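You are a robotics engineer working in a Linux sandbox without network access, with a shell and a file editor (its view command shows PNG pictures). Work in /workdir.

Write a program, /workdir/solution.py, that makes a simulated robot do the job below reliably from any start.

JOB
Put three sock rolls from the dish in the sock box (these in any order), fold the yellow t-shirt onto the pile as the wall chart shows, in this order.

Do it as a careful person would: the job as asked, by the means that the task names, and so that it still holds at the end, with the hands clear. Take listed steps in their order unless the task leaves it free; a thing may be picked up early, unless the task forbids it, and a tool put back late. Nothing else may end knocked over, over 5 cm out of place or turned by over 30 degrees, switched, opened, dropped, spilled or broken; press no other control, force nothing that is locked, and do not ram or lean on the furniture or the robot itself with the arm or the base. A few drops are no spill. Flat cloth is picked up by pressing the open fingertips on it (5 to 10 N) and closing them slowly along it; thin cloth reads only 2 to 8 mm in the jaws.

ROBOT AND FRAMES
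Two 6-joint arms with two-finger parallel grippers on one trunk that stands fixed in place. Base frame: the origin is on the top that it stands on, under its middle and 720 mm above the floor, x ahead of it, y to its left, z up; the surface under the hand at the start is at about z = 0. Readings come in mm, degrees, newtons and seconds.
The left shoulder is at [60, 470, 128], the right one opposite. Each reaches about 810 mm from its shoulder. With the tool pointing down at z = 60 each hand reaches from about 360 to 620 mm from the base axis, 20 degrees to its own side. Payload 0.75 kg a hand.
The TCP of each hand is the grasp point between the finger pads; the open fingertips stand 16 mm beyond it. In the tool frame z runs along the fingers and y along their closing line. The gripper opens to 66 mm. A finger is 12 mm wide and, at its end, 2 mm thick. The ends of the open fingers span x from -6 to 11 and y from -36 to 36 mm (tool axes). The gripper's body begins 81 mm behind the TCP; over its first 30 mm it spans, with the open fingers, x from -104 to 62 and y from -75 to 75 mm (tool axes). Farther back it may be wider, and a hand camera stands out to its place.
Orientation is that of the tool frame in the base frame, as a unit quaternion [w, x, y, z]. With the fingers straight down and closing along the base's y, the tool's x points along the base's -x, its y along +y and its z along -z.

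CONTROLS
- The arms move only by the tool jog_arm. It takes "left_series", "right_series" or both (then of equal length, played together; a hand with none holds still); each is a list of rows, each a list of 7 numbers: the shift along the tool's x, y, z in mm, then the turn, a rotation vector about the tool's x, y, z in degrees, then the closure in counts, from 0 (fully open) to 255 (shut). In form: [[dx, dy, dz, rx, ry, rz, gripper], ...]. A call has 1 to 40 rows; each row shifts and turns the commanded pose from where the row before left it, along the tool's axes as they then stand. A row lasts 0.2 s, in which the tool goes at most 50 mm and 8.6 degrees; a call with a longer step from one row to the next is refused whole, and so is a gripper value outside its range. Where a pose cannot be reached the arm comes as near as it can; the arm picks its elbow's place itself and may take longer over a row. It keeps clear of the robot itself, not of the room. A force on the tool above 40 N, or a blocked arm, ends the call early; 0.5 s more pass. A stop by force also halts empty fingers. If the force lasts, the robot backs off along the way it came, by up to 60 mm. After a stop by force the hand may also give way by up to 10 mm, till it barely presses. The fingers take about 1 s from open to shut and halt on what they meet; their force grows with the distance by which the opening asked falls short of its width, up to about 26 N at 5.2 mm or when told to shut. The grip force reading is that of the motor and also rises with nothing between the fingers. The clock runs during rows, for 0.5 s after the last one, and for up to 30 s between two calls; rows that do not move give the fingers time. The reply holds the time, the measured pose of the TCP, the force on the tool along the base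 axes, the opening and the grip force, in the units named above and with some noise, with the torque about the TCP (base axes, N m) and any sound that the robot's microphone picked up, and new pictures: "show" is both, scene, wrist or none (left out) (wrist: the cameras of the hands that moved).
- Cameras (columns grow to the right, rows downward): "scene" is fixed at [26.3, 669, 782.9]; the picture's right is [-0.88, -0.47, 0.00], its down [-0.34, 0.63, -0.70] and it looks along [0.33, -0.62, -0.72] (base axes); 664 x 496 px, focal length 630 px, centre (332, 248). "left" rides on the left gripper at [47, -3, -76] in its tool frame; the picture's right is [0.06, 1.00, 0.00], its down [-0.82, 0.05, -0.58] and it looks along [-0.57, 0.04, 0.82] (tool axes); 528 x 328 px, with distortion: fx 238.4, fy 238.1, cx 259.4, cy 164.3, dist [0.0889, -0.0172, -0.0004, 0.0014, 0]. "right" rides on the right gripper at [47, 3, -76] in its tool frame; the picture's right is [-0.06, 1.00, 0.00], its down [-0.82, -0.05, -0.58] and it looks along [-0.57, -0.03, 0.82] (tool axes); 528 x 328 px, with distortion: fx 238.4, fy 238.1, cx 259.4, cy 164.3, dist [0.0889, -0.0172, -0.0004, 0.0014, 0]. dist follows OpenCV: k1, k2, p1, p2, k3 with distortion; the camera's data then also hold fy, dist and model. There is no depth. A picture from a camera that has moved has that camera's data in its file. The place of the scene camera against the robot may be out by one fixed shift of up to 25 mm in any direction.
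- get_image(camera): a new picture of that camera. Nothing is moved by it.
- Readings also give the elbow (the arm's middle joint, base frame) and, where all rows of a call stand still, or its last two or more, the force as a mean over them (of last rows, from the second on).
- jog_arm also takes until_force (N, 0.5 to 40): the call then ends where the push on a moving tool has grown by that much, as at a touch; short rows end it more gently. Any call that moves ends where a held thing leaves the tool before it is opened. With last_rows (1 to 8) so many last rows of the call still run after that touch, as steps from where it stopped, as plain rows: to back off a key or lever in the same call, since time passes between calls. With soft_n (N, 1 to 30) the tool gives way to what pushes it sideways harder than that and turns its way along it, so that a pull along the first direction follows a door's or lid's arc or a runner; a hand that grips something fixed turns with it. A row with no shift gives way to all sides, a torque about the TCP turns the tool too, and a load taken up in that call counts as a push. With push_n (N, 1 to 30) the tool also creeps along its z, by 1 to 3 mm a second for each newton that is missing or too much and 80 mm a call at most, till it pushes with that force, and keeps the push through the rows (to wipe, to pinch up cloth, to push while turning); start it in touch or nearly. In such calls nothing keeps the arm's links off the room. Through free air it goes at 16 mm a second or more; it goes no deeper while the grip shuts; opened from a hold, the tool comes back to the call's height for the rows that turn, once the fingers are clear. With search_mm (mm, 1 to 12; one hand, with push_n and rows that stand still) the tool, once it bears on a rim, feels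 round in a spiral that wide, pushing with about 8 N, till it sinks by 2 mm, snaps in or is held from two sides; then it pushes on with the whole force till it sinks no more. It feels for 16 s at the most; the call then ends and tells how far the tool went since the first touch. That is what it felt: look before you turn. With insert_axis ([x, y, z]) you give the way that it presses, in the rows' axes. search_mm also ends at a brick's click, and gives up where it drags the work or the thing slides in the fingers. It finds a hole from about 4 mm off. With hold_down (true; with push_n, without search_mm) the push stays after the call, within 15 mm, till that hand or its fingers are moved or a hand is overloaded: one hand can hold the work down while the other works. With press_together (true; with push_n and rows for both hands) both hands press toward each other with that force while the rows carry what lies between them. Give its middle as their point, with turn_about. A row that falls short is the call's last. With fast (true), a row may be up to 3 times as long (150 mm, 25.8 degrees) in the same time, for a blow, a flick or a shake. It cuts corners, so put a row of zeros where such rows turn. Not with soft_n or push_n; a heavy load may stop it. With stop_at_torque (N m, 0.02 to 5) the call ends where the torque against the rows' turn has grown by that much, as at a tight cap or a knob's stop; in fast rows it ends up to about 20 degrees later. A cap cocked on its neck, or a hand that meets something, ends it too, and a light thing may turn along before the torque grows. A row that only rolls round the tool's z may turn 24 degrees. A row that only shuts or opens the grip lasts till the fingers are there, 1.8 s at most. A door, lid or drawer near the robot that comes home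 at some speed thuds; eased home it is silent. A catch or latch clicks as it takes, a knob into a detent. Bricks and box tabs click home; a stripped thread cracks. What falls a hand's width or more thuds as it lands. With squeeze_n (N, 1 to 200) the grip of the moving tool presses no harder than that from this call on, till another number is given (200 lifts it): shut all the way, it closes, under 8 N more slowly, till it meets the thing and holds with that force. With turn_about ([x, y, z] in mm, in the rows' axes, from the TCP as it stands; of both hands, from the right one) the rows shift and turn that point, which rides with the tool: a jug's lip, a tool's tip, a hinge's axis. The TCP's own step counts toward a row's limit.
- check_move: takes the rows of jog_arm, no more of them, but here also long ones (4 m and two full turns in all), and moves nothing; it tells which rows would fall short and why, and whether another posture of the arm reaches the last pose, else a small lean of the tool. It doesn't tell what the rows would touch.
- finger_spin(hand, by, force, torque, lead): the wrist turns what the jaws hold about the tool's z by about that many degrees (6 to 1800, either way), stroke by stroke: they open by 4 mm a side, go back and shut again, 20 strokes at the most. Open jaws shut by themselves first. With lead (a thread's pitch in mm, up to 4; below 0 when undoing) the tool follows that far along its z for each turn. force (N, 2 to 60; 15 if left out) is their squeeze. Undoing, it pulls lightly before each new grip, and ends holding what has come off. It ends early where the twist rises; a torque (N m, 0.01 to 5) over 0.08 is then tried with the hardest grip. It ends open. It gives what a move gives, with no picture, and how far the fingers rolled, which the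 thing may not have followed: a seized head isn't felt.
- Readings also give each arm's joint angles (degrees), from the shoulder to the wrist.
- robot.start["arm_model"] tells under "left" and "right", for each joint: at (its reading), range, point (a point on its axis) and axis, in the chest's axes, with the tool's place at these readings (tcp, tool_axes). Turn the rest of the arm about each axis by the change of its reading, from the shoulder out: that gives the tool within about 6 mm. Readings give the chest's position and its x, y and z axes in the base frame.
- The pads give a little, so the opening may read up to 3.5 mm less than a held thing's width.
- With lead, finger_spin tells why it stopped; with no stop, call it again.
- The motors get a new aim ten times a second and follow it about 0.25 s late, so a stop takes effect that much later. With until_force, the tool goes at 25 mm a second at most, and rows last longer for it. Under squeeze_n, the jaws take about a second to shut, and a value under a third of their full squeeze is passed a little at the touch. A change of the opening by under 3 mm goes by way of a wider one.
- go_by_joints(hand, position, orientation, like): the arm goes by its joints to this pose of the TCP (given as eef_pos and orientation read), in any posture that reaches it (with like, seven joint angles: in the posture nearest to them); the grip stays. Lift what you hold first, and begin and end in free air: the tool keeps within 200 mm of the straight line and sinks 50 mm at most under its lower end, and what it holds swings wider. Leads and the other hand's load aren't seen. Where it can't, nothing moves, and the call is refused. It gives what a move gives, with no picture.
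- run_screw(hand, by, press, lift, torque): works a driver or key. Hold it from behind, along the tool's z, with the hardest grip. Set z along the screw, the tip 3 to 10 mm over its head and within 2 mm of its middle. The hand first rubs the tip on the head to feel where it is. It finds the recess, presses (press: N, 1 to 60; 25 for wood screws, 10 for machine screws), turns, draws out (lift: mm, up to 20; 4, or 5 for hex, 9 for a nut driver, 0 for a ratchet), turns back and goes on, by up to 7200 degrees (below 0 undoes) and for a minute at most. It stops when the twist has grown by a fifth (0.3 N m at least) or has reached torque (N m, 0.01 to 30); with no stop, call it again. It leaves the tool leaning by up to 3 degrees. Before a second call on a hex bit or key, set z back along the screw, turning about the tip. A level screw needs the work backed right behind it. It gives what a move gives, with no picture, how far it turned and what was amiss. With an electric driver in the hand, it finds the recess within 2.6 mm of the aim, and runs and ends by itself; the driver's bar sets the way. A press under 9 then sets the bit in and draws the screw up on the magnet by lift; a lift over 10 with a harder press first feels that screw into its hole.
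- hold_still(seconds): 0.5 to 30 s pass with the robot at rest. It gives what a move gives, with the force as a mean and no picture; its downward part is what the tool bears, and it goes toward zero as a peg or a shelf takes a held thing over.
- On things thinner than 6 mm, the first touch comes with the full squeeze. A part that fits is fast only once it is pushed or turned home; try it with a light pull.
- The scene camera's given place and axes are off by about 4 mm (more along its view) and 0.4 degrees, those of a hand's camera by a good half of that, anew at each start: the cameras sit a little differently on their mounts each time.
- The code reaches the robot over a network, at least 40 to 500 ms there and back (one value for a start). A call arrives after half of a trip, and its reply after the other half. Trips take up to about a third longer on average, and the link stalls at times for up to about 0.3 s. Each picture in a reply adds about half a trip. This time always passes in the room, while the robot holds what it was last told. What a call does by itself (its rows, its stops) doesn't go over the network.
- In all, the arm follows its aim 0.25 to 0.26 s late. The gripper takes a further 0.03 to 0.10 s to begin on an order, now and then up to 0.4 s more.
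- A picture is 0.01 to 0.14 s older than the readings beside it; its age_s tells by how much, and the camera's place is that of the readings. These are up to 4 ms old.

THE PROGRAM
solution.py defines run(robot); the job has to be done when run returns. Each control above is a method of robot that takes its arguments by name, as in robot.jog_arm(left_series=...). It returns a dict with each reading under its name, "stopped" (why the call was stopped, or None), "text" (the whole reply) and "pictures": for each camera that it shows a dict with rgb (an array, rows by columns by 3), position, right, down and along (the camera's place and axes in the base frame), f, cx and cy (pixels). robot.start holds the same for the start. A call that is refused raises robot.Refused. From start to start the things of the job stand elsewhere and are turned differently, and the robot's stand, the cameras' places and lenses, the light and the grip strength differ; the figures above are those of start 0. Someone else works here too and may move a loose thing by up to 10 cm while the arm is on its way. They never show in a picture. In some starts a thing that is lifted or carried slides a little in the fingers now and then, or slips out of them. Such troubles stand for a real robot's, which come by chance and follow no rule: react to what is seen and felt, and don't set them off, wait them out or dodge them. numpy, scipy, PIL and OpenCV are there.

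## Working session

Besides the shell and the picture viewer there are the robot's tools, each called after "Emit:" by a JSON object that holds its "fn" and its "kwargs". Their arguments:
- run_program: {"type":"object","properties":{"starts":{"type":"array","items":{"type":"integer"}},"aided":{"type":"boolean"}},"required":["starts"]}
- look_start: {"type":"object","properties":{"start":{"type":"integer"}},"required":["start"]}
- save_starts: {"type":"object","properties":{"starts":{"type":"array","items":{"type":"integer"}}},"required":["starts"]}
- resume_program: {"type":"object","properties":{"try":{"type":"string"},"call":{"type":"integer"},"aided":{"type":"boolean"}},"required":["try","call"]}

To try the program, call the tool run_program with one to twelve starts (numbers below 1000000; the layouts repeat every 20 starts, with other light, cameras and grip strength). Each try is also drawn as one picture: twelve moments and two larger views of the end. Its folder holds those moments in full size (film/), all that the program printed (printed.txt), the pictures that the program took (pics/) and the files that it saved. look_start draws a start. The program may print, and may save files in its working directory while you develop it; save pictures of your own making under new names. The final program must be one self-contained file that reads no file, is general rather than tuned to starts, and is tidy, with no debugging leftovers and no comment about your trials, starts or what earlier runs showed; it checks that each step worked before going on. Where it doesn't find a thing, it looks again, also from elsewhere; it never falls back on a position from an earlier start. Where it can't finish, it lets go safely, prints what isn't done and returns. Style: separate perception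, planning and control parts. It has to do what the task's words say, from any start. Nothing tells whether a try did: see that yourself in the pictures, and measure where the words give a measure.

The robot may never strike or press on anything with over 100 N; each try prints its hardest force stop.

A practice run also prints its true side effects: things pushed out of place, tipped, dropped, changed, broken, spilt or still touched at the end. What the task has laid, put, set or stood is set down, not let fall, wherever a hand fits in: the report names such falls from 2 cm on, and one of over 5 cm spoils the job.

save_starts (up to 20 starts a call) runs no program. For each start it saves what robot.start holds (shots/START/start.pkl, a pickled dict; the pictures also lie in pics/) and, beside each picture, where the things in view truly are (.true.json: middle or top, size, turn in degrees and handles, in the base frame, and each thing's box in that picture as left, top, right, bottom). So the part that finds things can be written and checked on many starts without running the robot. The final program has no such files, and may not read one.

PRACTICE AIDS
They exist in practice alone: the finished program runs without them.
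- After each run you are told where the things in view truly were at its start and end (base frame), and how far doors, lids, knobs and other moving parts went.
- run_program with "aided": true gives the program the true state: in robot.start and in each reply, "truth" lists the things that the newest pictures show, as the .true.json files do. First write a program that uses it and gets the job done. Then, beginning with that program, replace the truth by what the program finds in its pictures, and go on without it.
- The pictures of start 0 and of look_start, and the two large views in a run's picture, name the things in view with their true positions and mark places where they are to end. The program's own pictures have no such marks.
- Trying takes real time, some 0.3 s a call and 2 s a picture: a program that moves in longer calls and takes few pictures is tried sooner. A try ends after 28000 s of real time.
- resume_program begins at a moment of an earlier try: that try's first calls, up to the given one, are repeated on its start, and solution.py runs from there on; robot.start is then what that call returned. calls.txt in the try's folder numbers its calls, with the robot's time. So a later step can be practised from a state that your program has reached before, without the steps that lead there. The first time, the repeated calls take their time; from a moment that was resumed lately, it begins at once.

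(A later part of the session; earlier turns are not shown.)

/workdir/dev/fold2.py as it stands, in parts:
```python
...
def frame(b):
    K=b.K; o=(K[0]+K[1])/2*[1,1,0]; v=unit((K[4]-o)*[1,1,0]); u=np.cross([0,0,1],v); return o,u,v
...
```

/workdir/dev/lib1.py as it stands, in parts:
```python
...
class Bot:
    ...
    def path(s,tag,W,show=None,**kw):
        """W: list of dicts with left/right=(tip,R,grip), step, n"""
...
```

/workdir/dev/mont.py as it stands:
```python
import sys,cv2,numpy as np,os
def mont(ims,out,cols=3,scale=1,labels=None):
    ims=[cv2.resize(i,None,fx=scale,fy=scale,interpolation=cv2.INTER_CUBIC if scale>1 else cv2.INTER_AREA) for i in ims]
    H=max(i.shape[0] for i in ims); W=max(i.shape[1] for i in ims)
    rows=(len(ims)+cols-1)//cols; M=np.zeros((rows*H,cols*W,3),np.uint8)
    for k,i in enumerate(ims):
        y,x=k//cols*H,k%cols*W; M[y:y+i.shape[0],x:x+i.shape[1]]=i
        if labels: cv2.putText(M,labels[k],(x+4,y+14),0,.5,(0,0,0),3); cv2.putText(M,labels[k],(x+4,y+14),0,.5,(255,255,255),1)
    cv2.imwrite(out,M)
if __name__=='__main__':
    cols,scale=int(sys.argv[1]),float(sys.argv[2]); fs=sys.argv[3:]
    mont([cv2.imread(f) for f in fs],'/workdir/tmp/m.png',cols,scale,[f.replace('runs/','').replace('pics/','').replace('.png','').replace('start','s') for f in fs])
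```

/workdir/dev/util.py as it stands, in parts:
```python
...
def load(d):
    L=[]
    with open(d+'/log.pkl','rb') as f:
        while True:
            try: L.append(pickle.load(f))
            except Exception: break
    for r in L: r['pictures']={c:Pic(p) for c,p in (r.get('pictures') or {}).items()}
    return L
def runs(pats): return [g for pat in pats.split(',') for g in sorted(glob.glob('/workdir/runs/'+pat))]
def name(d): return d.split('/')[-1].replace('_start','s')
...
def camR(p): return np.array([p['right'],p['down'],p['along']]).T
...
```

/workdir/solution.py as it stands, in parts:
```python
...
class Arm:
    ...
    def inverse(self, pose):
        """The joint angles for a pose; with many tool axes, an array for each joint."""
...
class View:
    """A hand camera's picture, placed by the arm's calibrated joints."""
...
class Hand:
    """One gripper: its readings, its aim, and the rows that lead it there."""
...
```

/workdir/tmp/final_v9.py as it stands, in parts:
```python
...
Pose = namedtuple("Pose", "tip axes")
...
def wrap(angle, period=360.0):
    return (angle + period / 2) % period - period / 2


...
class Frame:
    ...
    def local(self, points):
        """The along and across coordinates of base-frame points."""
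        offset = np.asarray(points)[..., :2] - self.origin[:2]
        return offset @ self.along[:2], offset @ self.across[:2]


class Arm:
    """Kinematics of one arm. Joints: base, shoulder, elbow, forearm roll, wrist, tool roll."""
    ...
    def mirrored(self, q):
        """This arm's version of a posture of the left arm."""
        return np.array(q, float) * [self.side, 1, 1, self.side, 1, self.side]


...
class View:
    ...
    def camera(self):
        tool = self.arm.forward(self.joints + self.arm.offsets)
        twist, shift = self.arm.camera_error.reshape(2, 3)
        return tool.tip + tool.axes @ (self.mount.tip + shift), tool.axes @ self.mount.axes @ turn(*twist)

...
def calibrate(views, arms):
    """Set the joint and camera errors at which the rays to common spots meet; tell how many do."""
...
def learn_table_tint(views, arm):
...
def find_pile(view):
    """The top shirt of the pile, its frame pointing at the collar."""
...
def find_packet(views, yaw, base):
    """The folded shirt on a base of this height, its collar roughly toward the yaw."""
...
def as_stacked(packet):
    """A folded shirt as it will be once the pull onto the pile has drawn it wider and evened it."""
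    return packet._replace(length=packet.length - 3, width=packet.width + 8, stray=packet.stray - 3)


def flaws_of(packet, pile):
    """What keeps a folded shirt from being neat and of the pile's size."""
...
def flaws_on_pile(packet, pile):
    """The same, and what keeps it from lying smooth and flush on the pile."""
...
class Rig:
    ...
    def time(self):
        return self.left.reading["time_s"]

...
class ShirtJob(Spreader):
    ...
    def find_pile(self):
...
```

```bash
cd /workdir; cat src/00_head.py src/10_geometry.py src/40_control.py
```

```text
"""Put the sock rolls in their box, then fold the yellow t-shirt onto the pile.

Lengths are in mm, angles in degrees, forces in newtons, places in the base frame.
"""
import re
from collections import namedtuple
from contextlib import suppress
from itertools import combinations, permutations

import cv2
import numpy as np
from scipy.ndimage import binary_fill_holes, gaussian_filter, median_filter
from scipy.optimize import least_squares, minimize
from scipy.spatial import cKDTree
from scipy.spatial.transform import Rotation
# ---------------------------------------------------------------------------
# Geometry
# ---------------------------------------------------------------------------

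UP = np.array([0.0, 0.0, 1.0])
TIP = np.array([2.5, 0.0, 16.0])  # middle of the fingertips from the TCP, tool axes

Pose = namedtuple("Pose", "tip axes")


def turn(x=0.0, y=0.0, z=0.0):
    """Rotation matrix of a rotation vector in degrees."""
    return cv2.Rodrigues(np.radians([x, y, z]).astype(float))[0]


def turn_between(first, second):
    """Rotation vector in degrees, in the first frame's axes, that leads to the second."""
    return Rotation.from_matrix(first.T @ second).as_rotvec(degrees=True)


def length(vector):
    return float(np.linalg.norm(vector))


def unit(vector):
    return vector / max(length(vector), 1e-9)


def heading(vector):
    return float(np.degrees(np.arctan2(vector[1], vector[0])))


def direction(angle):
    return np.array([np.cos(np.radians(angle)), np.sin(np.radians(angle)), 0.0])


def wrap(angle, period=360.0):
    return (angle + period / 2) % period - period / 2


def at_height(point, z=0.0):
    return np.array([point[0], point[1], z], float)


def attitude_of(pose):
    """Yaw, pitch and lean of a pose, as Arm.pose takes them."""
    ahead, sideways, fingers = (pose.axes * [-1, 1, 1]).T
    return heading(ahead), np.degrees(np.arcsin(ahead[2])), heading([-fingers[2], sideways[2]])


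class Frame:
    """A level frame on the table: 'along' points at its yaw, 'across' to the left of that."""

    def __init__(self, origin, yaw):
        self.origin, self.yaw = at_height(origin), wrap(yaw)
        self.along, self.across = direction(yaw), direction(yaw + 90)

    def ahead(self):
        """The frame with the same origin and axis that points away from the robot."""
        return Frame(self.origin, wrap(self.yaw, 180))

    def point(self, along, across=0.0, z=0.0):
        return self.origin + along * self.along + across * self.across + z * UP

    def place(self, template):
        """The base-frame points of an array of (along, across) pairs."""
        return self.origin + template @ [self.along, self.across]

    def local(self, points):
        """The along and across coordinates of base-frame points."""
        offset = np.asarray(points)[..., :2] - self.origin[:2]
        return offset @ self.along[:2], offset @ self.across[:2]


class Arm:
    """Kinematics of one arm. Joints: base, shoulder, elbow, forearm roll, wrist, tool roll."""

    UPPER, FORE, HAND, SLANT = 305.94, 300.0, 199.8, 11.31
    REACH = 590.0  # shoulder to wrist, short of a straight elbow
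    ELBOW_ROOM = 80.0  # how far the elbow may stand outside its shoulder
    TRUNK_ROOM = 128.0  # what the wrist keeps from the trunk's axis
    BODY = np.array([[x, y, -97.0] for x in (-104, 62) for y in (-75, 75)])
    TILTS = np.array([(p, l) for p in range(-40, 81) for l in range(-50, 51, 2)], float)
    TILTED = Rotation.from_euler("YX", TILTS * [-1, 1], degrees=True).as_matrix() * [-1, 1, -1]

    def __init__(self, side):
        self.side = side
        self.shoulder = np.array([60.0, 470.0 * side, 128.0])
        self.offsets = np.zeros(6)  # true joint angles less their readings
        self.camera_error = np.zeros(6)  # the camera's turn and shift on its mount
        self.table_tint = np.zeros(2)  # how this arm's camera sees the table's colour

    def forward(self, q):
        base = turn(z=q[0])
        elbow = self.shoulder + self.UPPER * (base @ turn(y=q[1] + self.SLANT))[:, 2]
        forearm = base @ turn(y=q[1] + q[2])
        axes = forearm @ turn(z=q[3]) @ turn(y=q[4]) @ turn(z=q[5])
        return Pose(elbow + self.FORE * forearm[:, 2] + axes @ (TIP + self.HAND * UP), axes)

    def inverse(self, pose):
        """The joint angles for a pose; with many tool axes, an array for each joint."""
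        x, y, z = (pose.tip - pose.axes @ (TIP + self.HAND * UP) - self.shoulder).T
        span, excess = np.sqrt(x * x + y * y + z * z), self.UPPER ** 2 - self.FORE ** 2
        upper = np.arccos(np.clip((span ** 2 + excess) / (2 * self.UPPER * span), -1, 1))
        fore = np.arccos(np.clip((span ** 2 - excess) / (2 * self.FORE * span), -1, 1))
        base, slope = np.arctan2(y, x), np.arctan2(np.hypot(x, y), z) + fore
        forearm = Rotation.from_euler("ZY", np.stack([base, slope], -1)).as_matrix()
        hand = np.einsum("...ki,...kj->ij...", forearm, pose.axes)
        slant = np.radians(self.SLANT)
        return np.degrees([base, slope - fore - upper - slant, upper + fore + slant,
                           np.arctan2(hand[1, 2], hand[0, 2]), np.arccos(np.clip(hand[2, 2], -1, 1)),
                           np.arctan2(hand[2, 1], -hand[2, 0])])

    def pose(self, tip, yaw, pitch=0.0, lean=0.0):
        """The pose at this fingertip place whose tilt is nearest to the one asked and in reach.

        The jaws close across the yaw. Pitch points the fingers toward the yaw and keeps both
        tips level; lean points them to the left of it.
        """
        axes = turn(z=yaw) @ self.TILTED
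        base, shoulder, elbow, twist, bend, roll = self.inverse(Pose(tip, axes))
        wrist = tip - axes @ (TIP + self.HAND * UP) - self.shoulder
        elbow_radius = self.UPPER * np.sin(np.radians(shoulder + self.SLANT))
        lowest = tip[2] + (axes[:, 2] @ self.BODY.T).min(1)
        faults = [np.linalg.norm(wrist, axis=1) - self.REACH, 110 - np.hypot(*wrist.T[:2]),
                  shoulder - 66, elbow - 170, bend - 120, 18 - bend, np.abs(twist) - 120,
                  np.abs(wrap(twist + roll) - twist) - 166, 25 - lowest,
                  np.minimum(10 - wrist[:, 0], -self.side * wrist[:, 1] - 220),
                  self.TRUNK_ROOM - np.hypot(*(wrist + self.shoulder).T[:2]),
                  self.side * elbow_radius * np.sin(np.radians(base)) - self.ELBOW_ROOM]
        cost = (self.TILTS - [pitch, lean]) ** 2 @ [1, 3] + 1e3 * np.maximum(faults, 0).sum(0)
        return Pose(np.array(tip, float), axes[cost.argmin()])

    def azimuth(self, point):
        return heading(point[:2] - self.shoulder[:2])

    def easy_yaw(self, point, yaw):
        """Of the two yaws with this closing line, the one that faces away from the shoulder."""
        return self.azimuth(point) + wrap(yaw - self.azimuth(point), 180)

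    def mirrored(self, q):
        """This arm's version of a posture of the left arm."""
        return np.array(q, float) * [self.side, 1, 1, self.side, 1, self.side]
# ---------------------------------------------------------------------------
# Control
# ---------------------------------------------------------------------------

WIDE = 66.0  # the jaws' full opening
PRESS = 11.0  # the force reading, friction included, with which fingertips press on cloth
SAFE_HEIGHT = 170.0
ROW_SHIFT, ROW_TURN, ROWS_PER_CALL = 49.5, 8.5, 40

Sample = namedtuple("Sample", "joints gap touching")


class StepFailed(Exception):
    """A step did not have its effect; the job looks again and carries on from what it sees."""


def standoff(arm, pose):
    """A pose above another one and a little toward the arm's own side."""
    inward = np.clip(200 - arm.side * pose.tip[1], 0, 90)
    return arm.pose(at_height(pose.tip, SAFE_HEIGHT) + [0, arm.side * inward, 0], *attitude_of(pose))


def pressing(arm, pose, gap):
    """The aim at which open fingertips press lightly at a pose; a stretched arm gives more."""
    lowest_corner = np.abs(pose.axes[2, :2]) @ [8.5, gap / 2]
    give = 9 * (length((pose.tip - arm.shoulder)[:2]) / 650) ** 2
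    return Pose(pose.tip + (lowest_corner + 1 - give) * UP, pose.axes)


class Hand:
    """One gripper: its readings, its aim, and the rows that lead it there."""

    def __init__(self, name, side, reading):
        self.name, self.side, self.arm = name, side, Arm(side)
        self.reading = reading
        self.gap = self.width if self.width > 15 else 0.0
        self.resync()

    def resync(self):
        """Take the measured pose for the commanded one, as the robot does after a stop."""
        self.command = self.read_pose
        self.joints = self.arm.inverse(self.command)
        self.sense = np.zeros(6)

    def trim(self):
        """At rest in free air, put what the hand is off its aim down to the commanded pose."""
        implied = self.arm.forward(self.arm.inverse(self.read_pose) + self.lag())
        turned = length(turn_between(implied.axes, self.command.axes)) > 1.8
        self.command = implied if turned else Pose(implied.tip, self.command.axes)

    @property
    def read_pose(self):
        axes = Rotation.from_quat(np.roll(self.reading[self.name + "_orientation"], -1)).as_matrix()
        return Pose(self.reading[self.name + "_eef_pos"] + axes @ TIP, axes)

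    @property
    def tip(self):
        return self.arm.forward(self.arm.inverse(self.read_pose) + self.arm.offsets).tip

    @property
    def aim(self):
        return self.arm.forward(self.joints + self.arm.offsets)

    @property
    def attitude(self):
        return attitude_of(self.aim)

    @property
    def holds(self):
        return self.gap == 0 and self.width > 1.4

    @property
    def width(self):
        return self.reading[self.name + "_width"]

    @property
    def force(self):
        now = self.reading[self.name + "_wrist_force"]
        return np.array(self.reading.get(self.name + "_mean force", now))

    def shifted(self, shift):
        return Pose(self.aim.tip + shift, self.aim.axes)

    def lag(self):
        """By how much the soft joints trail their command, from weight and friction."""
        q, sense = self.joints, self.sense
        lever = np.sin(np.radians([q[1] + Arm.SLANT, q[1] + q[2]])).mean()
        sag = np.array([0, 0.6 - 2.1 * lever, 0.2 * lever - 0.15, 0, 0, 0])
        friction = np.array([0.2, 0.3 + lever, 0.75 - 0.7 * lever, 0.2, 0.2, 0.2])
        return sag + friction * sense

    def next_row(self, sample):
        """The row toward a sample, and whether it gets there."""
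        if not sample.touching:
            self.sense = np.clip(self.sense + (sample.joints - self.joints) / 0.3, -1, 1)
        self.joints = sample.joints
        old, new = self.command, self.arm.forward(self.joints + self.lag())
        tcp = old.tip - old.axes @ TIP
        shift = old.axes.T @ (new.tip - new.axes @ TIP - tcp)
        twist = turn_between(old.axes, new.axes)
        if sample.gap != self.gap and length(shift) < 0.5:
            shift[0] += 1.0  # a row that only works the jaws would wait for them
        share = 1 / max(1.0, length(shift) / ROW_SHIFT, length(twist) / ROW_TURN)
        shift, twist = np.round(shift * share, 4), np.round(twist * share, 4)
        axes = old.axes @ turn(*twist)
        self.command, self.gap = Pose(tcp + old.axes @ shift + axes @ TIP, axes), sample.gap
        counts = int(np.clip(round(255 * (1 - self.gap / WIDE)), 0, 255))
        return [*shift.tolist(), *twist.tolist(), counts], share == 1


class Motion:
    """A path for one or both hands, put together leg by leg and then run."""

    def __init__(self, rig, hands):
        self.rig = rig
        self.samples = [{hand: Sample(hand.joints, hand.gap, False) for hand in hands}]

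    def _add(self, rows, joints_at, gap, touching=False):
        last = self.samples[-1]
        for t in np.arange(1, rows + 1) / rows:
            self.samples.append({
                hand: Sample(joints_at[hand](t) if hand in joints_at else was.joints,
                             was.gap if gap is None else was.gap + t * (gap - was.gap), touching)
                for hand, was in last.items()})
        return self

    def line(self, goals, gap=None, step=42.0, rows=1, touching=False):
        """Take the fingertips straight to their poses, by at most step a row."""
        def leg(arm, start, shift, twist):
            return lambda t: arm.inverse(
                Pose(start.tip + t * shift, start.axes @ turn(*t * twist))) - arm.offsets

        legs = {}
        for hand, goal in goals.items():
            start = hand.arm.forward(self.samples[-1][hand].joints + hand.arm.offsets)
            shift, twist = goal.tip - start.tip, turn_between(start.axes, goal.axes)
            rows = max(rows, int(np.ceil(max(length(shift) / step, length(twist) / 8))))
            legs[hand] = leg(hand.arm, start, shift, twist)
        return self._add(rows, legs, gap, touching)

    def swing(self, goals, gap=None):
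        """Go to the poses through free air with every joint turning evenly."""
        def leg(start, end):
            return lambda t: start + t * (end - start)

        legs, rows = {}, 1
        for hand, goal in goals.items():
            legs[hand] = leg(self.samples[-1][hand].joints, hand.arm.inverse(goal) - hand.arm.offsets)
            way = [hand.arm.forward(legs[hand](t)) for t in np.linspace(0, 1, 7)]
            for a, b in zip(way, way[1:]):
                pace = max(length(b.tip - a.tip) / 46, length(turn_between(a.axes, b.axes)) / 8.2)
                rows = max(rows, int(np.ceil(6 * pace)))
        return self._add(rows, legs, gap)

    def rest(self, rows=2, gap=None):
        return self._add(rows, {}, gap)

    def settle(self):
        """Run a path that ends in free air, and trim the hands there."""
        self.rest(1).run()
        for hand in self.samples[-1]:
            hand.trim()

    def run(self, keep_hold=True, **options):
        todo = self.samples[1:]
        holders = [hand for hand, sample in self.samples[-1].items() if hand.holds and sample.gap == 0]
        while todo:
            series, done_before, done = {hand: [] for hand in todo[0]}, [], 0
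            while done < len(todo) and len(done_before) < ROWS_PER_CALL:
                steps = {hand: hand.next_row(sample) for hand, sample in todo[done].items()}
                for hand, (row, _) in steps.items():
                    series[hand].append(row)
                done_before.append(done)
                done += all(arrived for _, arrived in steps.values())
            stop = self.rig.jog(series, **options)
            if stop:
                row = re.search(r"row (\d+)", stop)
                done = done_before[min(int(row.group(1)), len(done_before)) - 1 if row else -1]
                for hand in series:
                    hand.command, hand.gap = hand.read_pose, todo[done][hand].gap
            blocked = stop and "left the tool" not in stop
            if blocked or (keep_hold and not all(hand.holds for hand in holders)):
                for hand in series if stop else []:
                    hand.resync()
                raise StepFailed(stop if blocked else "the hold has slipped")
            todo = todo[done:]


class Rig:
    """The robot with its two hands."""

    def __init__(self, robot):
        self.robot = robot
        self.left, self.right = Hand("left", 1, robot.start), Hand("right", -1, robot.start)
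        self.hands = (self.left, self.right)

    @property
    def span(self):
        return length(self.left.tip - self.right.tip)

    @property
    def time(self):
        return self.left.reading["time_s"]

    def motion(self, hands):
        return Motion(self, hands)

    def jog(self, series, **options):
        """Run rows, and tell why if they did not get through."""
        rows = {hand.name + "_series": rows for hand, rows in series.items()}
        try:
            reply = self.robot.jog_arm(**rows, **options)
        except self.robot.Refused as refusal:
            return f"refused: {refusal}"
        for hand in self.hands:
            hand.reading = reply
            if f"{hand.name} hand out of reach" in reply["text"]:
                hand.trim()
        shortfall = max(map(float, re.findall(r"short by ([\d.]+) mm", reply["text"])), default=0)
        if shortfall: log("SHORT", shortfall)  #DEV
        return reply["stopped"] or ("out of reach" if shortfall > 25 else None)

    def look(self, hand):
        picture = self.robot.get_image(camera=hand.name)["pictures"][hand.name]
        return View(picture, hand.arm, hand.arm.inverse(hand.read_pose), hand.width)

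    def look_from(self, poses):
        """Rise clear of the table, go to the poses with open jaws and take their pictures."""
        self.rise(self.motion(poses), poses).swing(poses, gap=WIDE).rest(1).run()
        return [self.look(hand) for hand in poses]

    def postures(self, q):
        return {hand: hand.arm.forward(hand.arm.mirrored(q)) for hand in self.hands}

    def survey(self):
        """Look round the room, and learn from it where the hands and their cameras truly are."""
        arms, views = [hand.arm for hand in self.hands], []
        for change in (0, 3):
            for q in SURVEY + [OVERVIEW]:
                with suppress(StepFailed):
                    views += self.look_from(self.postures(np.add(q, change)))
            agreeing = calibrate(views, arms)
            log("calib", agreeing, *[np.r_[a.offsets, a.camera_error] for a in arms])  #DEV
            if agreeing > 1200:
                break
        for arm in arms:
            learn_table_tint(views, arm)
        save_state(arms)  #DEV

    @staticmethod
    def rise(motion, hands):
        low = {hand: standoff(hand.arm, hand.aim) for hand in hands if hand.aim.tip[2] < SAFE_HEIGHT - 10}
        return motion.line(low) if low else motion

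    def make_room_for(self, hands):
        """Take a hand that has no part in the next step out of the way."""
        for hand in set(self.hands) - set(hands):
            if hand.side * hand.aim.tip[1] < 250 and hand.aim.tip[2] < 550:
                aside = hand.arm.pose(np.array([330.0, 300.0 * hand.side, 260.0]), *hand.attitude)
                self.rise(self.motion([hand]), [hand]).swing({hand: aside}).run()

    def approach(self, poses, gap=WIDE):
        """Come down on poses from above and from each hand's own side."""
        motion = self.rise(self.motion(poses), poses)
        motion.swing({hand: standoff(hand.arm, pose) for hand, pose in poses.items()}, gap=gap)
        motion.line(poses).settle()

    def press(self, hands, force, step):
        """Bring hands that touch the table to about this force on it, going down by steps at most."""
        for _ in range(4):
            lacking = {hand: force - hand.force[2] for hand in hands}
            deeper = {hand: hand.shifted(-UP * np.clip(lack, lack / 4, step))
                      for hand, lack in lacking.items() if not -6 < lack < 2.5}
            if not deeper:
                break
            self.motion(deeper).line(deeper, touching=True).rest().run()

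    def pinch(self, poses, gap, shifts):
        """Press the open fingertips on the cloth and shut them along it, moving on by the shifts."""
        above = {hand: Pose(pose.tip + 32 * UP, pose.axes) for hand, pose in poses.items()}
        down = {hand: pressing(hand.arm, pose, gap) for hand, pose in poses.items()}
        self.motion(poses).line(above, gap=gap, rows=2).line(down, step=12).rest().run()
        self.press(poses, PRESS, 6.0)
        shut = {hand: hand.shifted(shifts[hand]) for hand in poses}
        self.motion(poses).line(shut, gap=0.0, rows=int(gap / 5), touching=True).rest().run(squeeze_n=200)

    def scoop(self, hand, edge, frame, depth):
        """Grip all layers at the right edge of folded cloth: one finger pins them, the other goes under."""
        last_tilt, outside, gap = 35, 8, depth + 19
        tilt = np.degrees(np.arcsin(11 / gap))
        half_out, half_up = direction(tilt)[:2] * gap / 2

        def pose(away, z):
            tip = at_height(edge, half_up + z) + frame.across * (half_out - outside - away)
            return {hand: side_pose(hand.arm, tip, frame, tilt)}

        self.approach(pose(4, 60), gap=gap)
        self.motion([hand]).line(pose(2, 32), step=14).settle()
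        self.motion([hand]).line(pose(0, 6), step=9).line(pose(0, -2), step=5).rest().run()
        self.press([hand], 9.0, 2.5)
        eased = hand.shifted(UP * max(0, hand.force[2] - 9) / 4)  # a finger that presses hard would jam
        tip = eased.tip + frame.across * (depth + outside - half_out) - UP * (half_up - 2 - last_tilt / 10)
        motion = self.motion([hand]).line({hand: eased}, touching=True)
        motion.line({hand: side_pose(hand.arm, tip, frame, last_tilt)}, gap=0.0, rows=7, touching=True)
        motion.rest().run(squeeze_n=200)

    def withdraw(self, ways, gap, far):
        """Open the jaws, draw them off the cloth along the ways, and rise upright."""
        def moved(distance, z, lean):
            return {hand: hand.arm.pose(hand.aim.tip + distance * way + z * UP,
                                        *np.multiply(hand.attitude, [1, 1, lean]))
                    for hand, way in ways.items()}

        motion = self.motion(ways).line(moved(4, 6, 1), gap=gap, rows=3)
        motion.line(moved(far, 8, 0.6), step=12).line(moved(far, 70, 0), step=25).run()

    def let_go(self, shifts, sweep=1.0, gap=22.0):
        """Open while moving on by the shifts, stroke farther that way, and rise."""
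        def moved(share, z):
            return {hand: hand.arm.pose(hand.aim.tip + share * shift + z * UP, *hand.attitude)
                    for hand, shift in shifts.items()}

        motion = self.motion(shifts).line(moved(1, 0), gap=gap, rows=3)
        motion.line(moved(1 + sweep, 0), step=15).line(moved(1 + sweep, 70)).run()
```

View /workdir/runs/037_start2200/film.png

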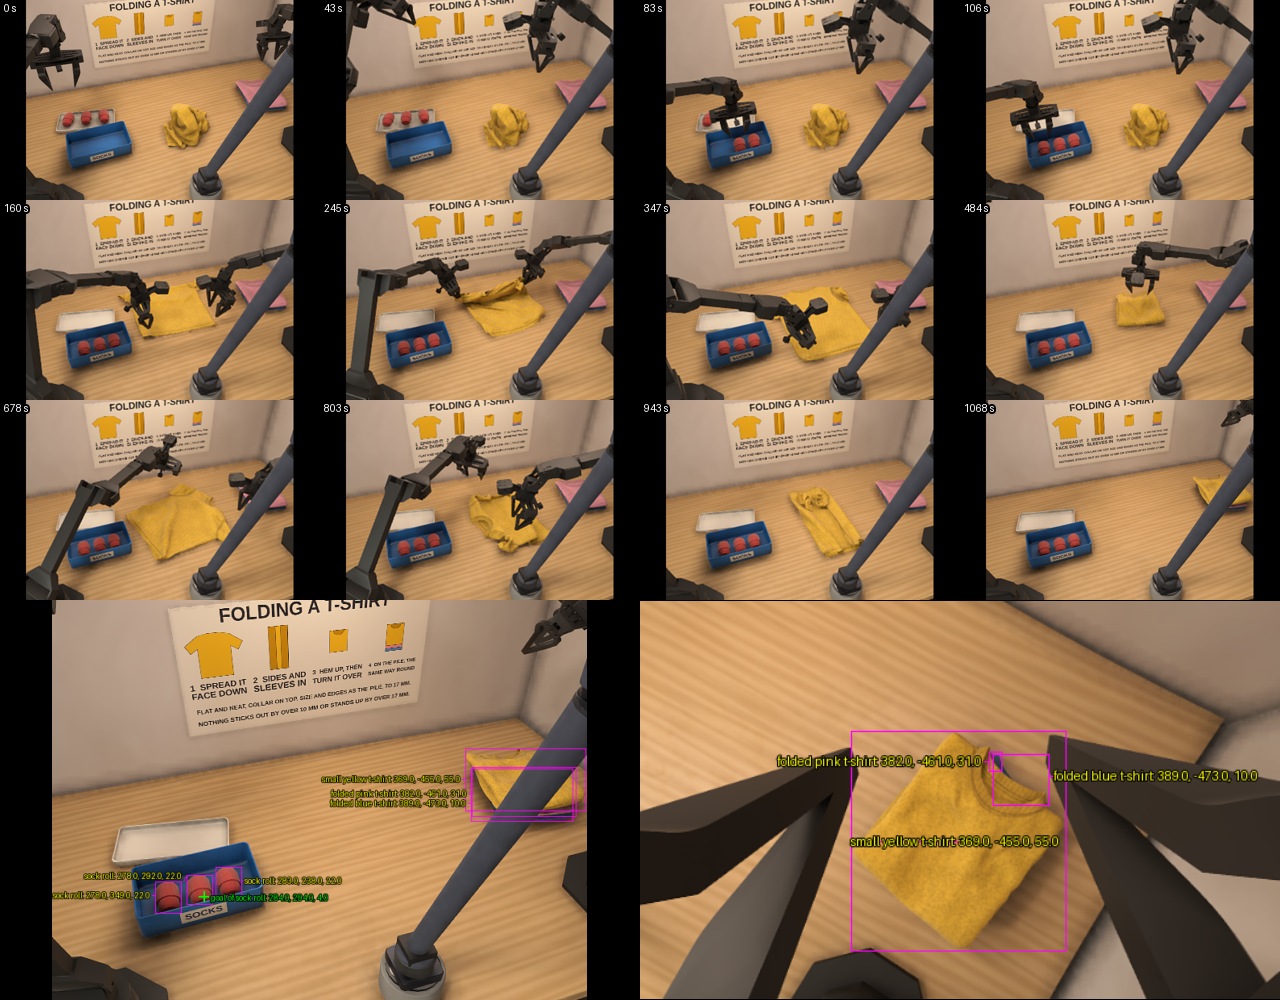

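```bash
cd /workdir; python3 - <<'E'
import sys,glob,cv2
sys.path.insert(0,'dev')
from mont import mont
ims=[];lab=[]
for d in sorted(glob.glob('runs/037_*')):
    fs=sorted(glob.glob(d+'/pics/*right.png'))
    im=cv2.imread(fs[-1])[60:328,130:400]
    ims.append(im);lab.append(d[-4:]+' '+fs[-1].split('/')[-1])
mont(ims,'tmp/m.png',4,1.6,lab)
E
ls runs/037_start2200/pics | tail -5; cat runs/037_start2200/pics/$(ls runs/037_start2200/pics | grep json | tail -1); grep -v -E "jog_arm$|get_image$" runs/037_*/calls.txt | cut -c1-250
```

```text
514_right.png
516_right.json
516_right.png
518_right.json
518_right.png
{"position": [416.0, -443.5, 439.7], "right": [0.4838, -0.875, -0.0179], "down": [-0.8752, -0.4838, -0.0011], "along": [-0.0076, 0.0162, -0.9998], "f": 238.4, "cx": 259.4, "cy": 164.3, "fy": 238.1, "dist": [0.0889, -0.0172, -0.0004, 0.0014, 0], "model": "radial", "age_s": 0.095}
```

View /workdir/tmp/m.png

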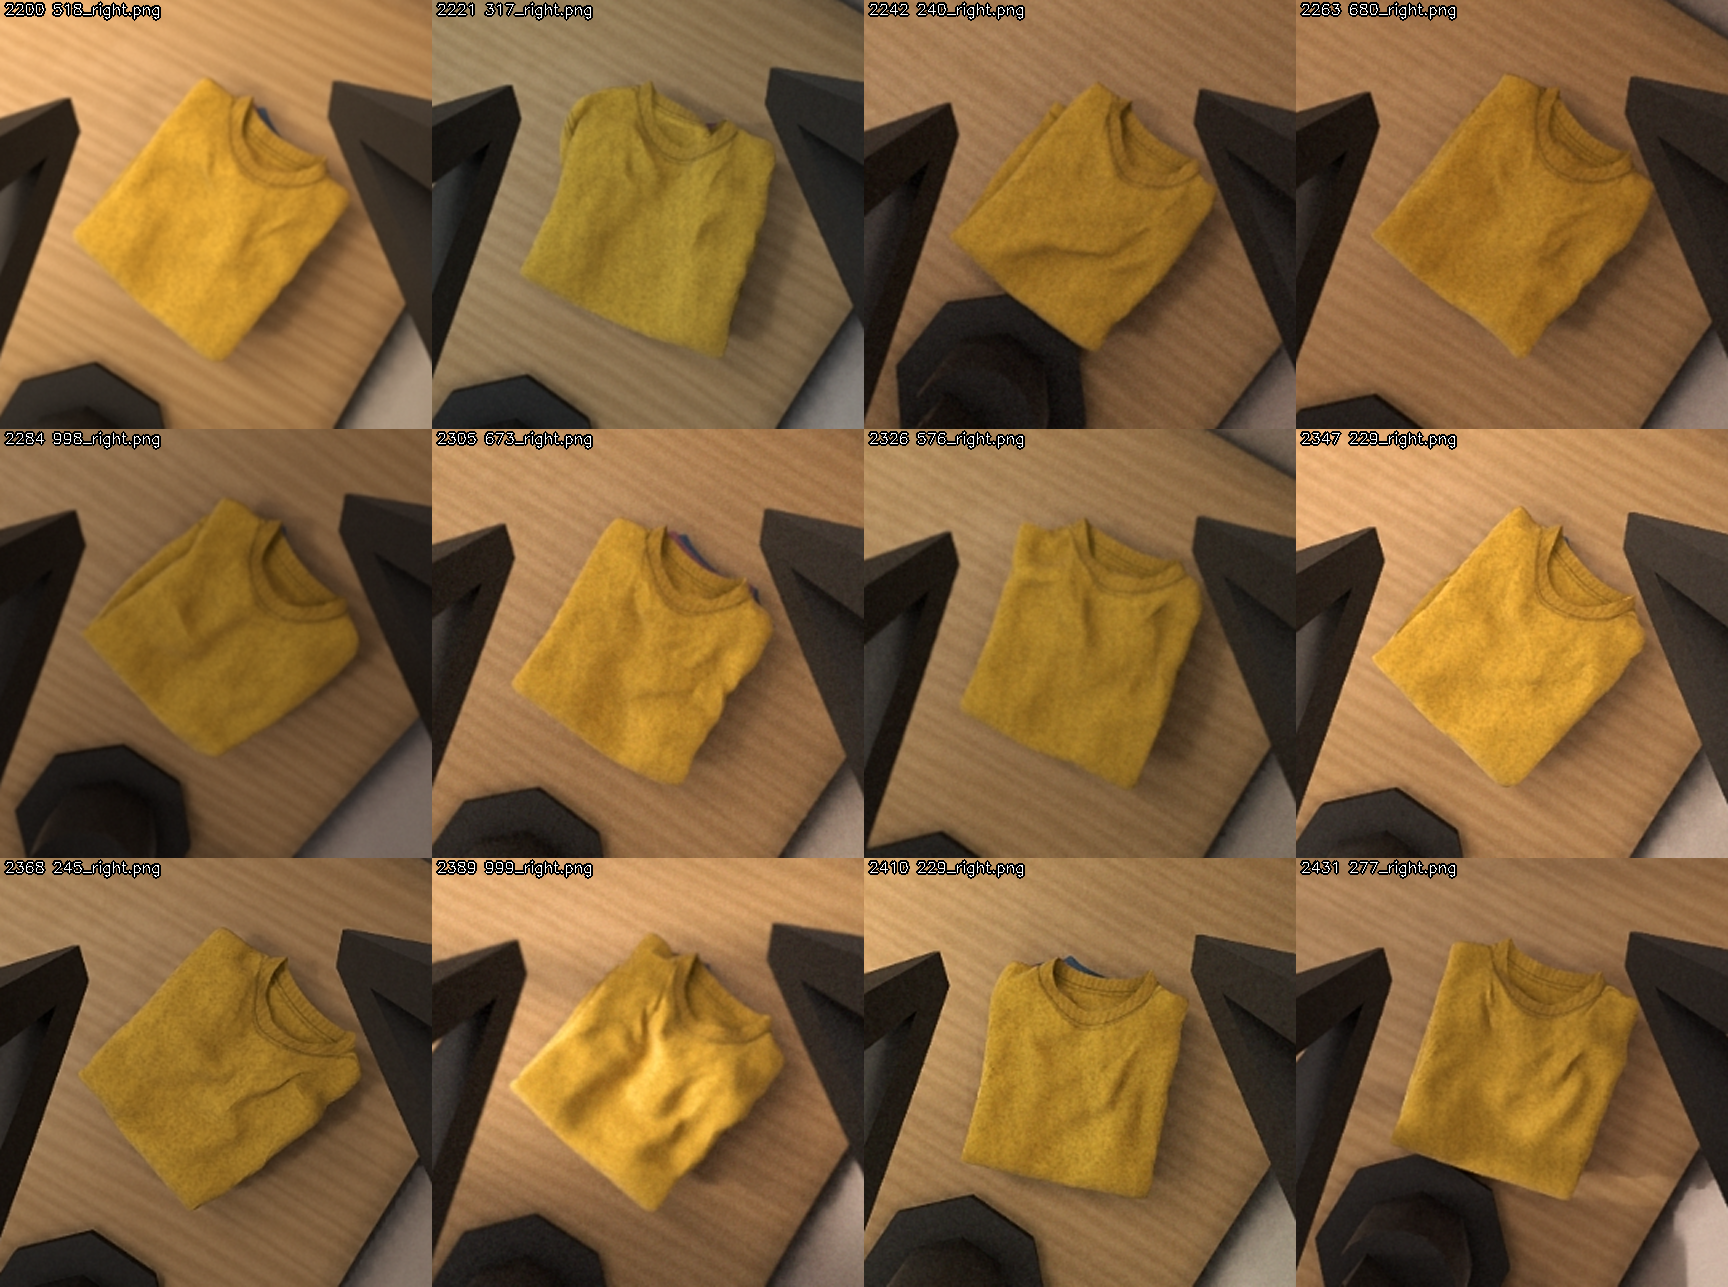

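```bash
cd /workdir; ls dev shots | head -80; cat dev/proxy.py; ls runs/036_start2117 | head; cat dev/brief.py
```

```text
dev:
brief.py
clip.py
ed.py
fake.py
fit.py
fold1.py
fold2.py
jumps.py
kin.py
last.sh
lib0.py
lib1.py
lib3.py
lib4.py
line.sh
masks.py
mkset.py
mont.py
pilechk.py
prof.py
proxy.py
r1.py
relief.py
res.py
show.py
slide.py
spin.py
stages.py
stages2.py
strips.py
sum.sh
tint.py
tint2.py
tops.sh
true.py
unused.py
util.py
widths.py
x1.py
x10.py
x11.py
x12.py
x13.py
x2.py
x3.py
x4.py
x5.py
x6.py
x7.py
x8.py
x9.py
x_none.py
x_survey.py

shots:
0
1
10
11
12
13
14
15
16
17
18
19
2
3
4
5
6
7
8
9
# ===== dev logging =====
import os, sys, time, pickle, traceback
np.set_printoptions(precision=1, suppress=True, linewidth=220)
cv2.setNumThreads(1)
START = int(re.findall(r'start(\d+)', os.getcwd())[-1]) if 'start' in os.getcwd() else -1
def log(*a):
    if START < 0: return print(*a)
    with open('log.txt', 'a') as f: print(*a, file=f)
class Proxy:
    me = None
    def __init__(s, robot):
        s.r, s.n, s.t0, s.truth, s.rig = robot, 0, time.time(), {}, None
        s.Refused = robot.Refused; s.start = robot.start; Proxy.me = s
        if 'left_width' not in s.start: s.start = robot.hold_still(seconds=0.5); s.n = 1
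        s.last = s.start; s.rec('start', s.start)
    def tag(s):
        f = sys._getframe(2); names = []
        while f and len(names) < 2:
            n = f.f_code.co_name
            if n not in ('jog', 'run', 'look_from') and n[0] not in '<_' and not (n == 'look' and 'hand' in f.f_locals): names.append(n)
            f = f.f_back
        return '.'.join(names[::-1])
    def rec(s, tag, r, rows=0):
        d = {k: v for k, v in {**{k: v for k, v in s.last.items() if k not in ('pictures', 'truth')}, **r}.items() if k != 'arm_model'}; d['tag'] = tag; d['n'] = s.n
        d['pictures'] = {c: dict(p, rgb=cv2.imencode('.png' if c != 'scene' else '.jpg', p['rgb'])[1]) for c, p in (r.get('pictures') or {}).items()}
        if s.rig: d['offsets'] = {h.name: h.arm.offsets.copy() for h in s.rig.hands}; d['aim'] = {h.name: (h.joints.copy(), h.sense.copy(), h.gap) for h in s.rig.hands}
        for t in r.get('truth') or []: s.truth[t['name']] = t
        with open('log.pkl', 'ab') as f: pickle.dump(d, f)
        out = []
        if 'left_width' in r:
            s.last = r
            for h in (s.rig.hands if s.rig else []):
                h.reading = r; out.append(f"| {h.name[0]} {h.tip.round().astype(int)} e{(h.tip - h.aim.tip).round().astype(int)} F{h.force.round().astype(int)} w{h.width}")
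        log(s.n, tag, f"r{rows} t{r.get('time_s')} real{time.time() - s.t0:.0f}" if out else '', (r.get('stopped') or '')[:70], *out); s.n += 1
    def jog_arm(s, **k):
        r = s.r.jog_arm(**k); s.rec(s.tag(), r, len(k.get('left_series') or k['right_series'])); return r
    def get_image(s, **k):
        r = s.r.get_image(**k); s.rec(s.tag() + ' img', r); return r
    def hold_still(s, **k):
        r = s.r.hold_still(**k); s.rec(s.tag(), r); return r
def snap(tag, cam='scene'):
    s = Proxy.me; r = s.r.get_image(camera=cam); s.rec('snap ' + tag, r)
    S = s.truth.get('small yellow t-shirt')
    if S and any(t['name'] == S['name'] for t in r.get('truth') or []): log('    truth', np.array(S['own_corners'] + [S['neck']]).astype(int).tolist(), 'top', S['top_z'], 'c', S['centre'])
_init = Rig.__init__
def _rig_init(self, robot): _init(self, robot); robot.rig = self
Rig.__init__ = _rig_init
_run = run
def run(robot):
    try: _run(Proxy(robot))
    except Exception: log(traceback.format_exc()); print(traceback.format_exc().splitlines()[-1][:150])
calls.txt
film
film.png
log.pkl
log.txt
pics
printed.txt
solution.py
state.pkl
import sys; sys.path.insert(0,'/workdir/dev')
from util import *
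for d in runs(sys.argv[1]):
    t=open(d+'/log.txt').read(); f=lambda k:[re.sub(r'\s+',' ',re.sub(r'(\d)\.\d*',r'\1',x)).replace('[ ','[').replace(' ]',']') for x in re.findall('^'+k+r'\b ?(.*)',t,re.M)]
    K=f('PACKET'); on=[k[3:] for k in K if k.startswith('42')]; tb=[k[2:] for k in K if k.startswith('0')]
    print(name(d),*[p[2:] for p in f('P')],'looks',len(re.findall('snap look',t)),'T',*tb[-1:],'S',len(f('SCOOP')),*on[:1],len(on),*on[-1:],'G',*f('GAPS')[:1],'R',*f('RESULT'),*f('FLAWS'),*[x[:50] for x in f('TROUBLE')],*f('MISSED'),*f('SHORT'))
```

```bash
cd /workdir; cat dev/util.py; python3 - <<'E'
import sys,glob,pickle,numpy as np
sys.path.insert(0,'.')
import solution as S
np.set_printoptions(precision=3,suppress=True,linewidth=200)
for d in sorted(glob.glob('runs/036_*'))[:6]:
    f=open(d+'/log.pkl','rb'); r=pickle.load(f)
    for n,s in(('left',1),('right',-1)):
        h=S.Hand(n,s,r); p=dict(r['pictures'][n]); p['rgb']=np.zeros((328,528,3),np.uint8)
        v=S.View(p,h.arm,h.arm.inverse(h.read_pose),66)
        print(d[-4:],n,v.mount.tip,v.mount.axes.ravel())
E
nproc
```

```text
import pickle,numpy as np,cv2,glob,re,json,sys
sys.path.insert(0,'/workdir')
from scipy.spatial.transform import Rotation as Rot
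np.set_printoptions(precision=1,suppress=True,linewidth=220)
class Pic(dict):
    def __getitem__(s,k):
        v=dict.__getitem__(s,k)
        return cv2.imdecode(v,1) if k=='rgb' and v.ndim<3 else v
def load(d):
    L=[]
    with open(d+'/log.pkl','rb') as f:
        while True:
            try: L.append(pickle.load(f))
            except Exception: break
    for r in L: r['pictures']={c:Pic(p) for c,p in (r.get('pictures') or {}).items()}
    return L
def runs(pats): return [g for pat in pats.split(',') for g in sorted(glob.glob('/workdir/runs/'+pat))]
def name(d): return d.split('/')[-1].replace('_start','s')
def truth0(d):
    s=int(d.split('start')[-1])%20; T={}
    for f in glob.glob(f'/workdir/shots/{s}/pics/*.true.json'):
        for t in json.load(open(f))['things']: T[(t['name'],str(t.get('centre')))]=t
    return list(T.values())
def q2R(q): return Rot.from_quat([q[1],q[2],q[3],q[0]]).as_matrix()
def camR(p): return np.array([p['right'],p['down'],p['along']]).T
def D(p): return np.array(p.get('dist',np.zeros(5)),float)
def project(p,P):
    c=(np.asarray(P,float)-p['position'])@camR(p); z=np.maximum(c[...,2],1e-3); x=c[...,0]/z; y=c[...,1]/z
    k1,k2,p1,p2,k3=D(p); r2=np.minimum(x*x+y*y,3); g=1+k1*r2+k2*r2*r2
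    xd=x*g+2*p1*x*y+p2*(r2+2*x*x); yd=y*g+p1*(r2+2*y*y)+2*p2*x*y
    uv=np.stack([xd*p['f']+p['cx'],yd*p.get('fy',p['f'])+p['cy']],-1); uv[(c[...,2]<1)|(r2>=3)]=-1e4
    return uv
def top(p,x0=-50,x1=750,y0=-650,y1=650,res=2,z=0):
    X,Y=np.meshgrid(np.arange(x1,x0,-res),np.arange(y1,y0,-res),indexing='ij')
    uv=project(p,np.stack([X,Y,X*0+z],-1)).astype(np.float32)
    return cv2.remap(p['rgb'][...,::-1],uv[...,0],uv[...,1],cv2.INTER_CUBIC)
def view(S,r,h,arm=None):
    hand=S.Hand(h,1 if h=='left' else -1,r)
    if arm is None: arm=hand.arm; arm.offsets=r.get('offsets',{}).get(h,np.zeros(6))
    return S.View(r['pictures'][h],arm,hand.joints,hand.width)
def fixed(r,h):
    """picture with calibrated camera place"""
    from kin import fk,ik
    p=Pic(r['pictures'][h])
    if h=='scene' or 'offsets' not in r: return p
    q=ik(h,np.array(r[h+'_eef_pos']),q2R(r[h+'_orientation'])); P0,R0=fk(h,q); P1,R1=fk(h,q+r['offsets'][h]); M=R1@R0.T
    p['position']=P1+M@(p['position']-P0)
    for k in('right','down','along'): p[k]=M@p[k]
    return p
def arms_of(S,d):
    st=pickle.load(open(d+'/state.pkl','rb')); A={}
    for h,s,v in zip(('left','right'),(1,-1),st['arms']):
        a=A[h]=S.Arm(s); a.offsets,a.camera_error,a.table_tint=v[:6],v[6:12],v[12:]
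    return A
def looks(S,d):
    """(n, [left,right] views, truth) for each overview look"""
    L=load(d); A=arms_of(S,d)
    for i,r in enumerate(L):
        if re.match('snap look',r['tag']) and 'left' in L[i-2]['pictures'] and 'right' in L[i-1]['pictures']:
            T=[t for q in L[i-2:i+1] for t in q.get('truth') or [] if 'yellow' in t['name']]
            yield r['n'],[view(S,L[i-2],'left',A['left']),view(S,L[i-1],'right',A['right'])],T and T[-1],r['tag']
1762 left [ 43.402  -3.599 -91.05 ] [ 0.06  -0.817 -0.574  0.998  0.049  0.035 -0.    -0.575  0.818]
1762 right [ 45.114   2.541 -92.339] [-0.06  -0.817 -0.574  0.998 -0.049 -0.034  0.    -0.575  0.818]
1850 left [ 44.4    -1.293 -91.127] [ 0.06  -0.816 -0.574  0.998  0.048  0.035 -0.001 -0.576  0.818]
1850 right [ 43.256   2.528 -92.351] [-0.062 -0.816 -0.575  0.998 -0.051 -0.036  0.001 -0.576  0.818]
1873 left [ 43.     -1.988 -91.347] [ 0.06  -0.817 -0.573  0.998  0.049  0.034  0.    -0.574  0.819]
1873 right [ 44.163   1.846 -92.434] [-0.059 -0.816 -0.574  0.998 -0.048 -0.035  0.    -0.575  0.818]
1894 left [ 45.895  -1.948 -90.62 ] [ 0.061 -0.816 -0.575  0.998  0.05   0.034  0.001 -0.576  0.817]
1894 right [ 43.703   3.62  -92.758] [-0.061 -0.816 -0.575  0.998 -0.05  -0.035 -0.001 -0.576  0.817]
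2005 left [ 43.803  -4.399 -91.15 ] [ 0.061 -0.817 -0.574  0.998  0.051  0.033  0.002 -0.575  0.818]
2005 right [ 45.503   2.291 -92.318] [-0.059 -0.818 -0.573  0.998 -0.048 -0.035  0.001 -0.574  0.819]
2027 left [ 43.     -1.85  -90.842] [ 0.06  -0.817 -0.574  0.998  0.049  0.034  0.    -0.575  0.818]
2027 right [ 43.966   1.592 -92.639] [-0.06  -0.817 -0.574  0.998 -0.049 -0.035 -0.    -0.575  0.818]
2
```

```bash
cd /workdir; cat > dev/replay.py <<'E'
"""offline replay of a final-build run's pictures"""
import sys,os,importlib.util; sys.path.insert(0,'/workdir/dev')
from util import *
cv2.setNumThreads(1)
def module(path='/workdir/tmp/final_v9.py'):
    sp=importlib.util.spec_from_file_location('S',path); S=importlib.util.module_from_spec(sp); sp.loader.exec_module(S); return S
S=module(os.environ.get('SOL','/workdir/tmp/final_v9.py'))
MT={'left':np.array([44,-2.5,-91.]),'right':np.array([44.3,2.4,-92.5])}
MA={'left':Rot.from_matrix([[.06,-.817,-.574],[.998,.049,.035],[0,-.575,.818]]).as_matrix(),'right':Rot.from_matrix([[-.06,-.817,-.574],[.998,-.049,-.035],[0,-.575,.818]]).as_matrix()}
class Try:
    def __init__(s,d):
        s.d=d; s.pics={int(f.split('/')[-1].split('_')[0]):f for f in glob.glob(d+'/pics/*.png') if not f.split('/')[-1].startswith('000') and 'scene' not in f}
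        s.ns=sorted(s.pics); s.arms={'left':S.Arm(1),'right':S.Arm(-1)}
        s.time={int(l.split()[0]):float(l.split()[1]) for l in open(d+'/calls.txt') if l[0].isdigit()}
        c='/workdir/tmp/cal_'+name(d)+'.pkl'
        if os.path.exists(c):
            for a,v in zip(s.arms.values(),pickle.load(open(c,'rb'))): a.offsets,a.camera_error,a.table_tint=v
        else:
            V=[s.view(n) for n in s.ns[:20]]; S.calibrate(V,list(s.arms.values()))
            for a in s.arms.values(): S.learn_table_tint(V,a)
            pickle.dump([(a.offsets,a.camera_error,a.table_tint) for a in s.arms.values()],open(c,'wb'))
    def hand(s,n): return s.pics[n].split('_')[-1][:-4]
    def meta(s,n):
        p=json.load(open(s.pics[n][:-3]+'json')); p['position']=np.array(p['position']); return p
    def joints(s,n):
        h=s.hand(n); p=s.meta(n); R=Rot.from_matrix(camR(p)).as_matrix()@MA[h].T
        return s.arms[h].inverse(S.Pose(p['position']-R@MT[h],R))
    def view(s,n,gap=66):
        p=s.meta(n); p['rgb']=cv2.imread(s.pics[n])[...,::-1].copy()
        return S.View(p,s.arms[s.hand(n)],s.joints(n),gap)
    def down(s,n): return n in s.pics and s.hand(n)=='right' and s.meta(n)['along'][2]<-0.93
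    def overview(s,n): return n in s.pics and np.abs(s.joints(n)-s.arms[s.hand(n)].mirrored(S.OVERVIEW)).max()<12
    def events(s):
        skip=0
        for n in s.ns[20:]:
            if n<=skip: continue
            if s.overview(n) and s.overview(n+1): skip=n+1; yield 'look',n
            elif s.down(n):
                z=s.meta(n)['position'][2]
                if s.down(n+2) and s.down(n+4) and 330<z<500 and s.meta(n)['along'][2]>-.995 and s.meta(n+2)['position'][2]<500 and s.meta(n+4)['position'][2]<500: skip=n+4; yield 'inspect',n
                elif z>490 and s.down(n+2): skip=n+2; yield 'pile',n+2
                elif z<300 and z>200: yield 'neck',n
if __name__=='__main__':
    for d in runs(sys.argv[1]):
        t=Try(d); print('==',name(d)); pile=None; looks=0
        for e,n in t.events():
            if e=='look': looks+=1
            elif e=='pile': pile=S.find_pile(t.view(n)) or pile
            elif e=='inspect':
                V=[t.view(n+k) for k in(0,2,4)]; base=42 if V[-1].camera()[0][1]<-330 else 0
                p=S.find_packet(V,pile.frame.yaw,base)
                if p is None: print(n,'none'); continue
                fl=S.flaws_on_pile(p,pile) if base else S.flaws_of(S.as_stacked(p),pile)
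                print(n,f't{t.time[n]:.0f} looks{looks}','PILE ' if base else 'table',f'pile {pile.length:.0f}x{pile.width:.0f} L{p.length:.0f} W{p.width:.0f} fill{p.fill:.2f} stray{p.stray:.0f} lump{p.lump:.0f} col{p.collar}',
                      *([np.array([*pile.frame.local(p.frame.origin),S.wrap(p.frame.yaw-pile.frame.yaw),p.bare]).round()] if base else []),fl,flush=True); looks=0
E
export OMP_NUM_THREADS=1 OPENBLAS_NUM_THREADS=1; (python3 dev/replay.py '037_start22*,037_start2305' > tmp/a.txt 2>&1 &  python3 dev/replay.py '037_start23[2-9]*,037_start24*' > tmp/b.txt 2>&1; wait); cat tmp/a.txt tmp/b.txt
```

```text
== 037s2200
== 037s2221
== 037s2242
Traceback (most recent call last):
  File "/workdir/dev/replay.py", line 54, in <module>
    print(n,f't{t.time[n]:.0f} looks{looks}','PILE ' if base else 'table',f'pile {pile.length:.0f}x{pile.width:.0f} L{p.length:.0f} W{p.width:.0f} fill{p.fill:.2f} stray{p.stray:.0f} lump{p.lump:.0f} col{p.collar}',
                ~~~~~~^^^
KeyError: 227
== 037s2326
== 037s2347
Traceback (most recent call last):
  File "/workdir/dev/replay.py", line 54, in <module>
    print(n,f't{t.time[n]:.0f} looks{looks}','PILE ' if base else 'table',f'pile {pile.length:.0f}x{pile.width:.0f} L{p.length:.0f} W{p.width:.0f} fill{p.fill:.2f} stray{p.stray:.0f} lump{p.lump:.0f} col{p.collar}',
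                ~~~~~~^^^
KeyError: 205
```

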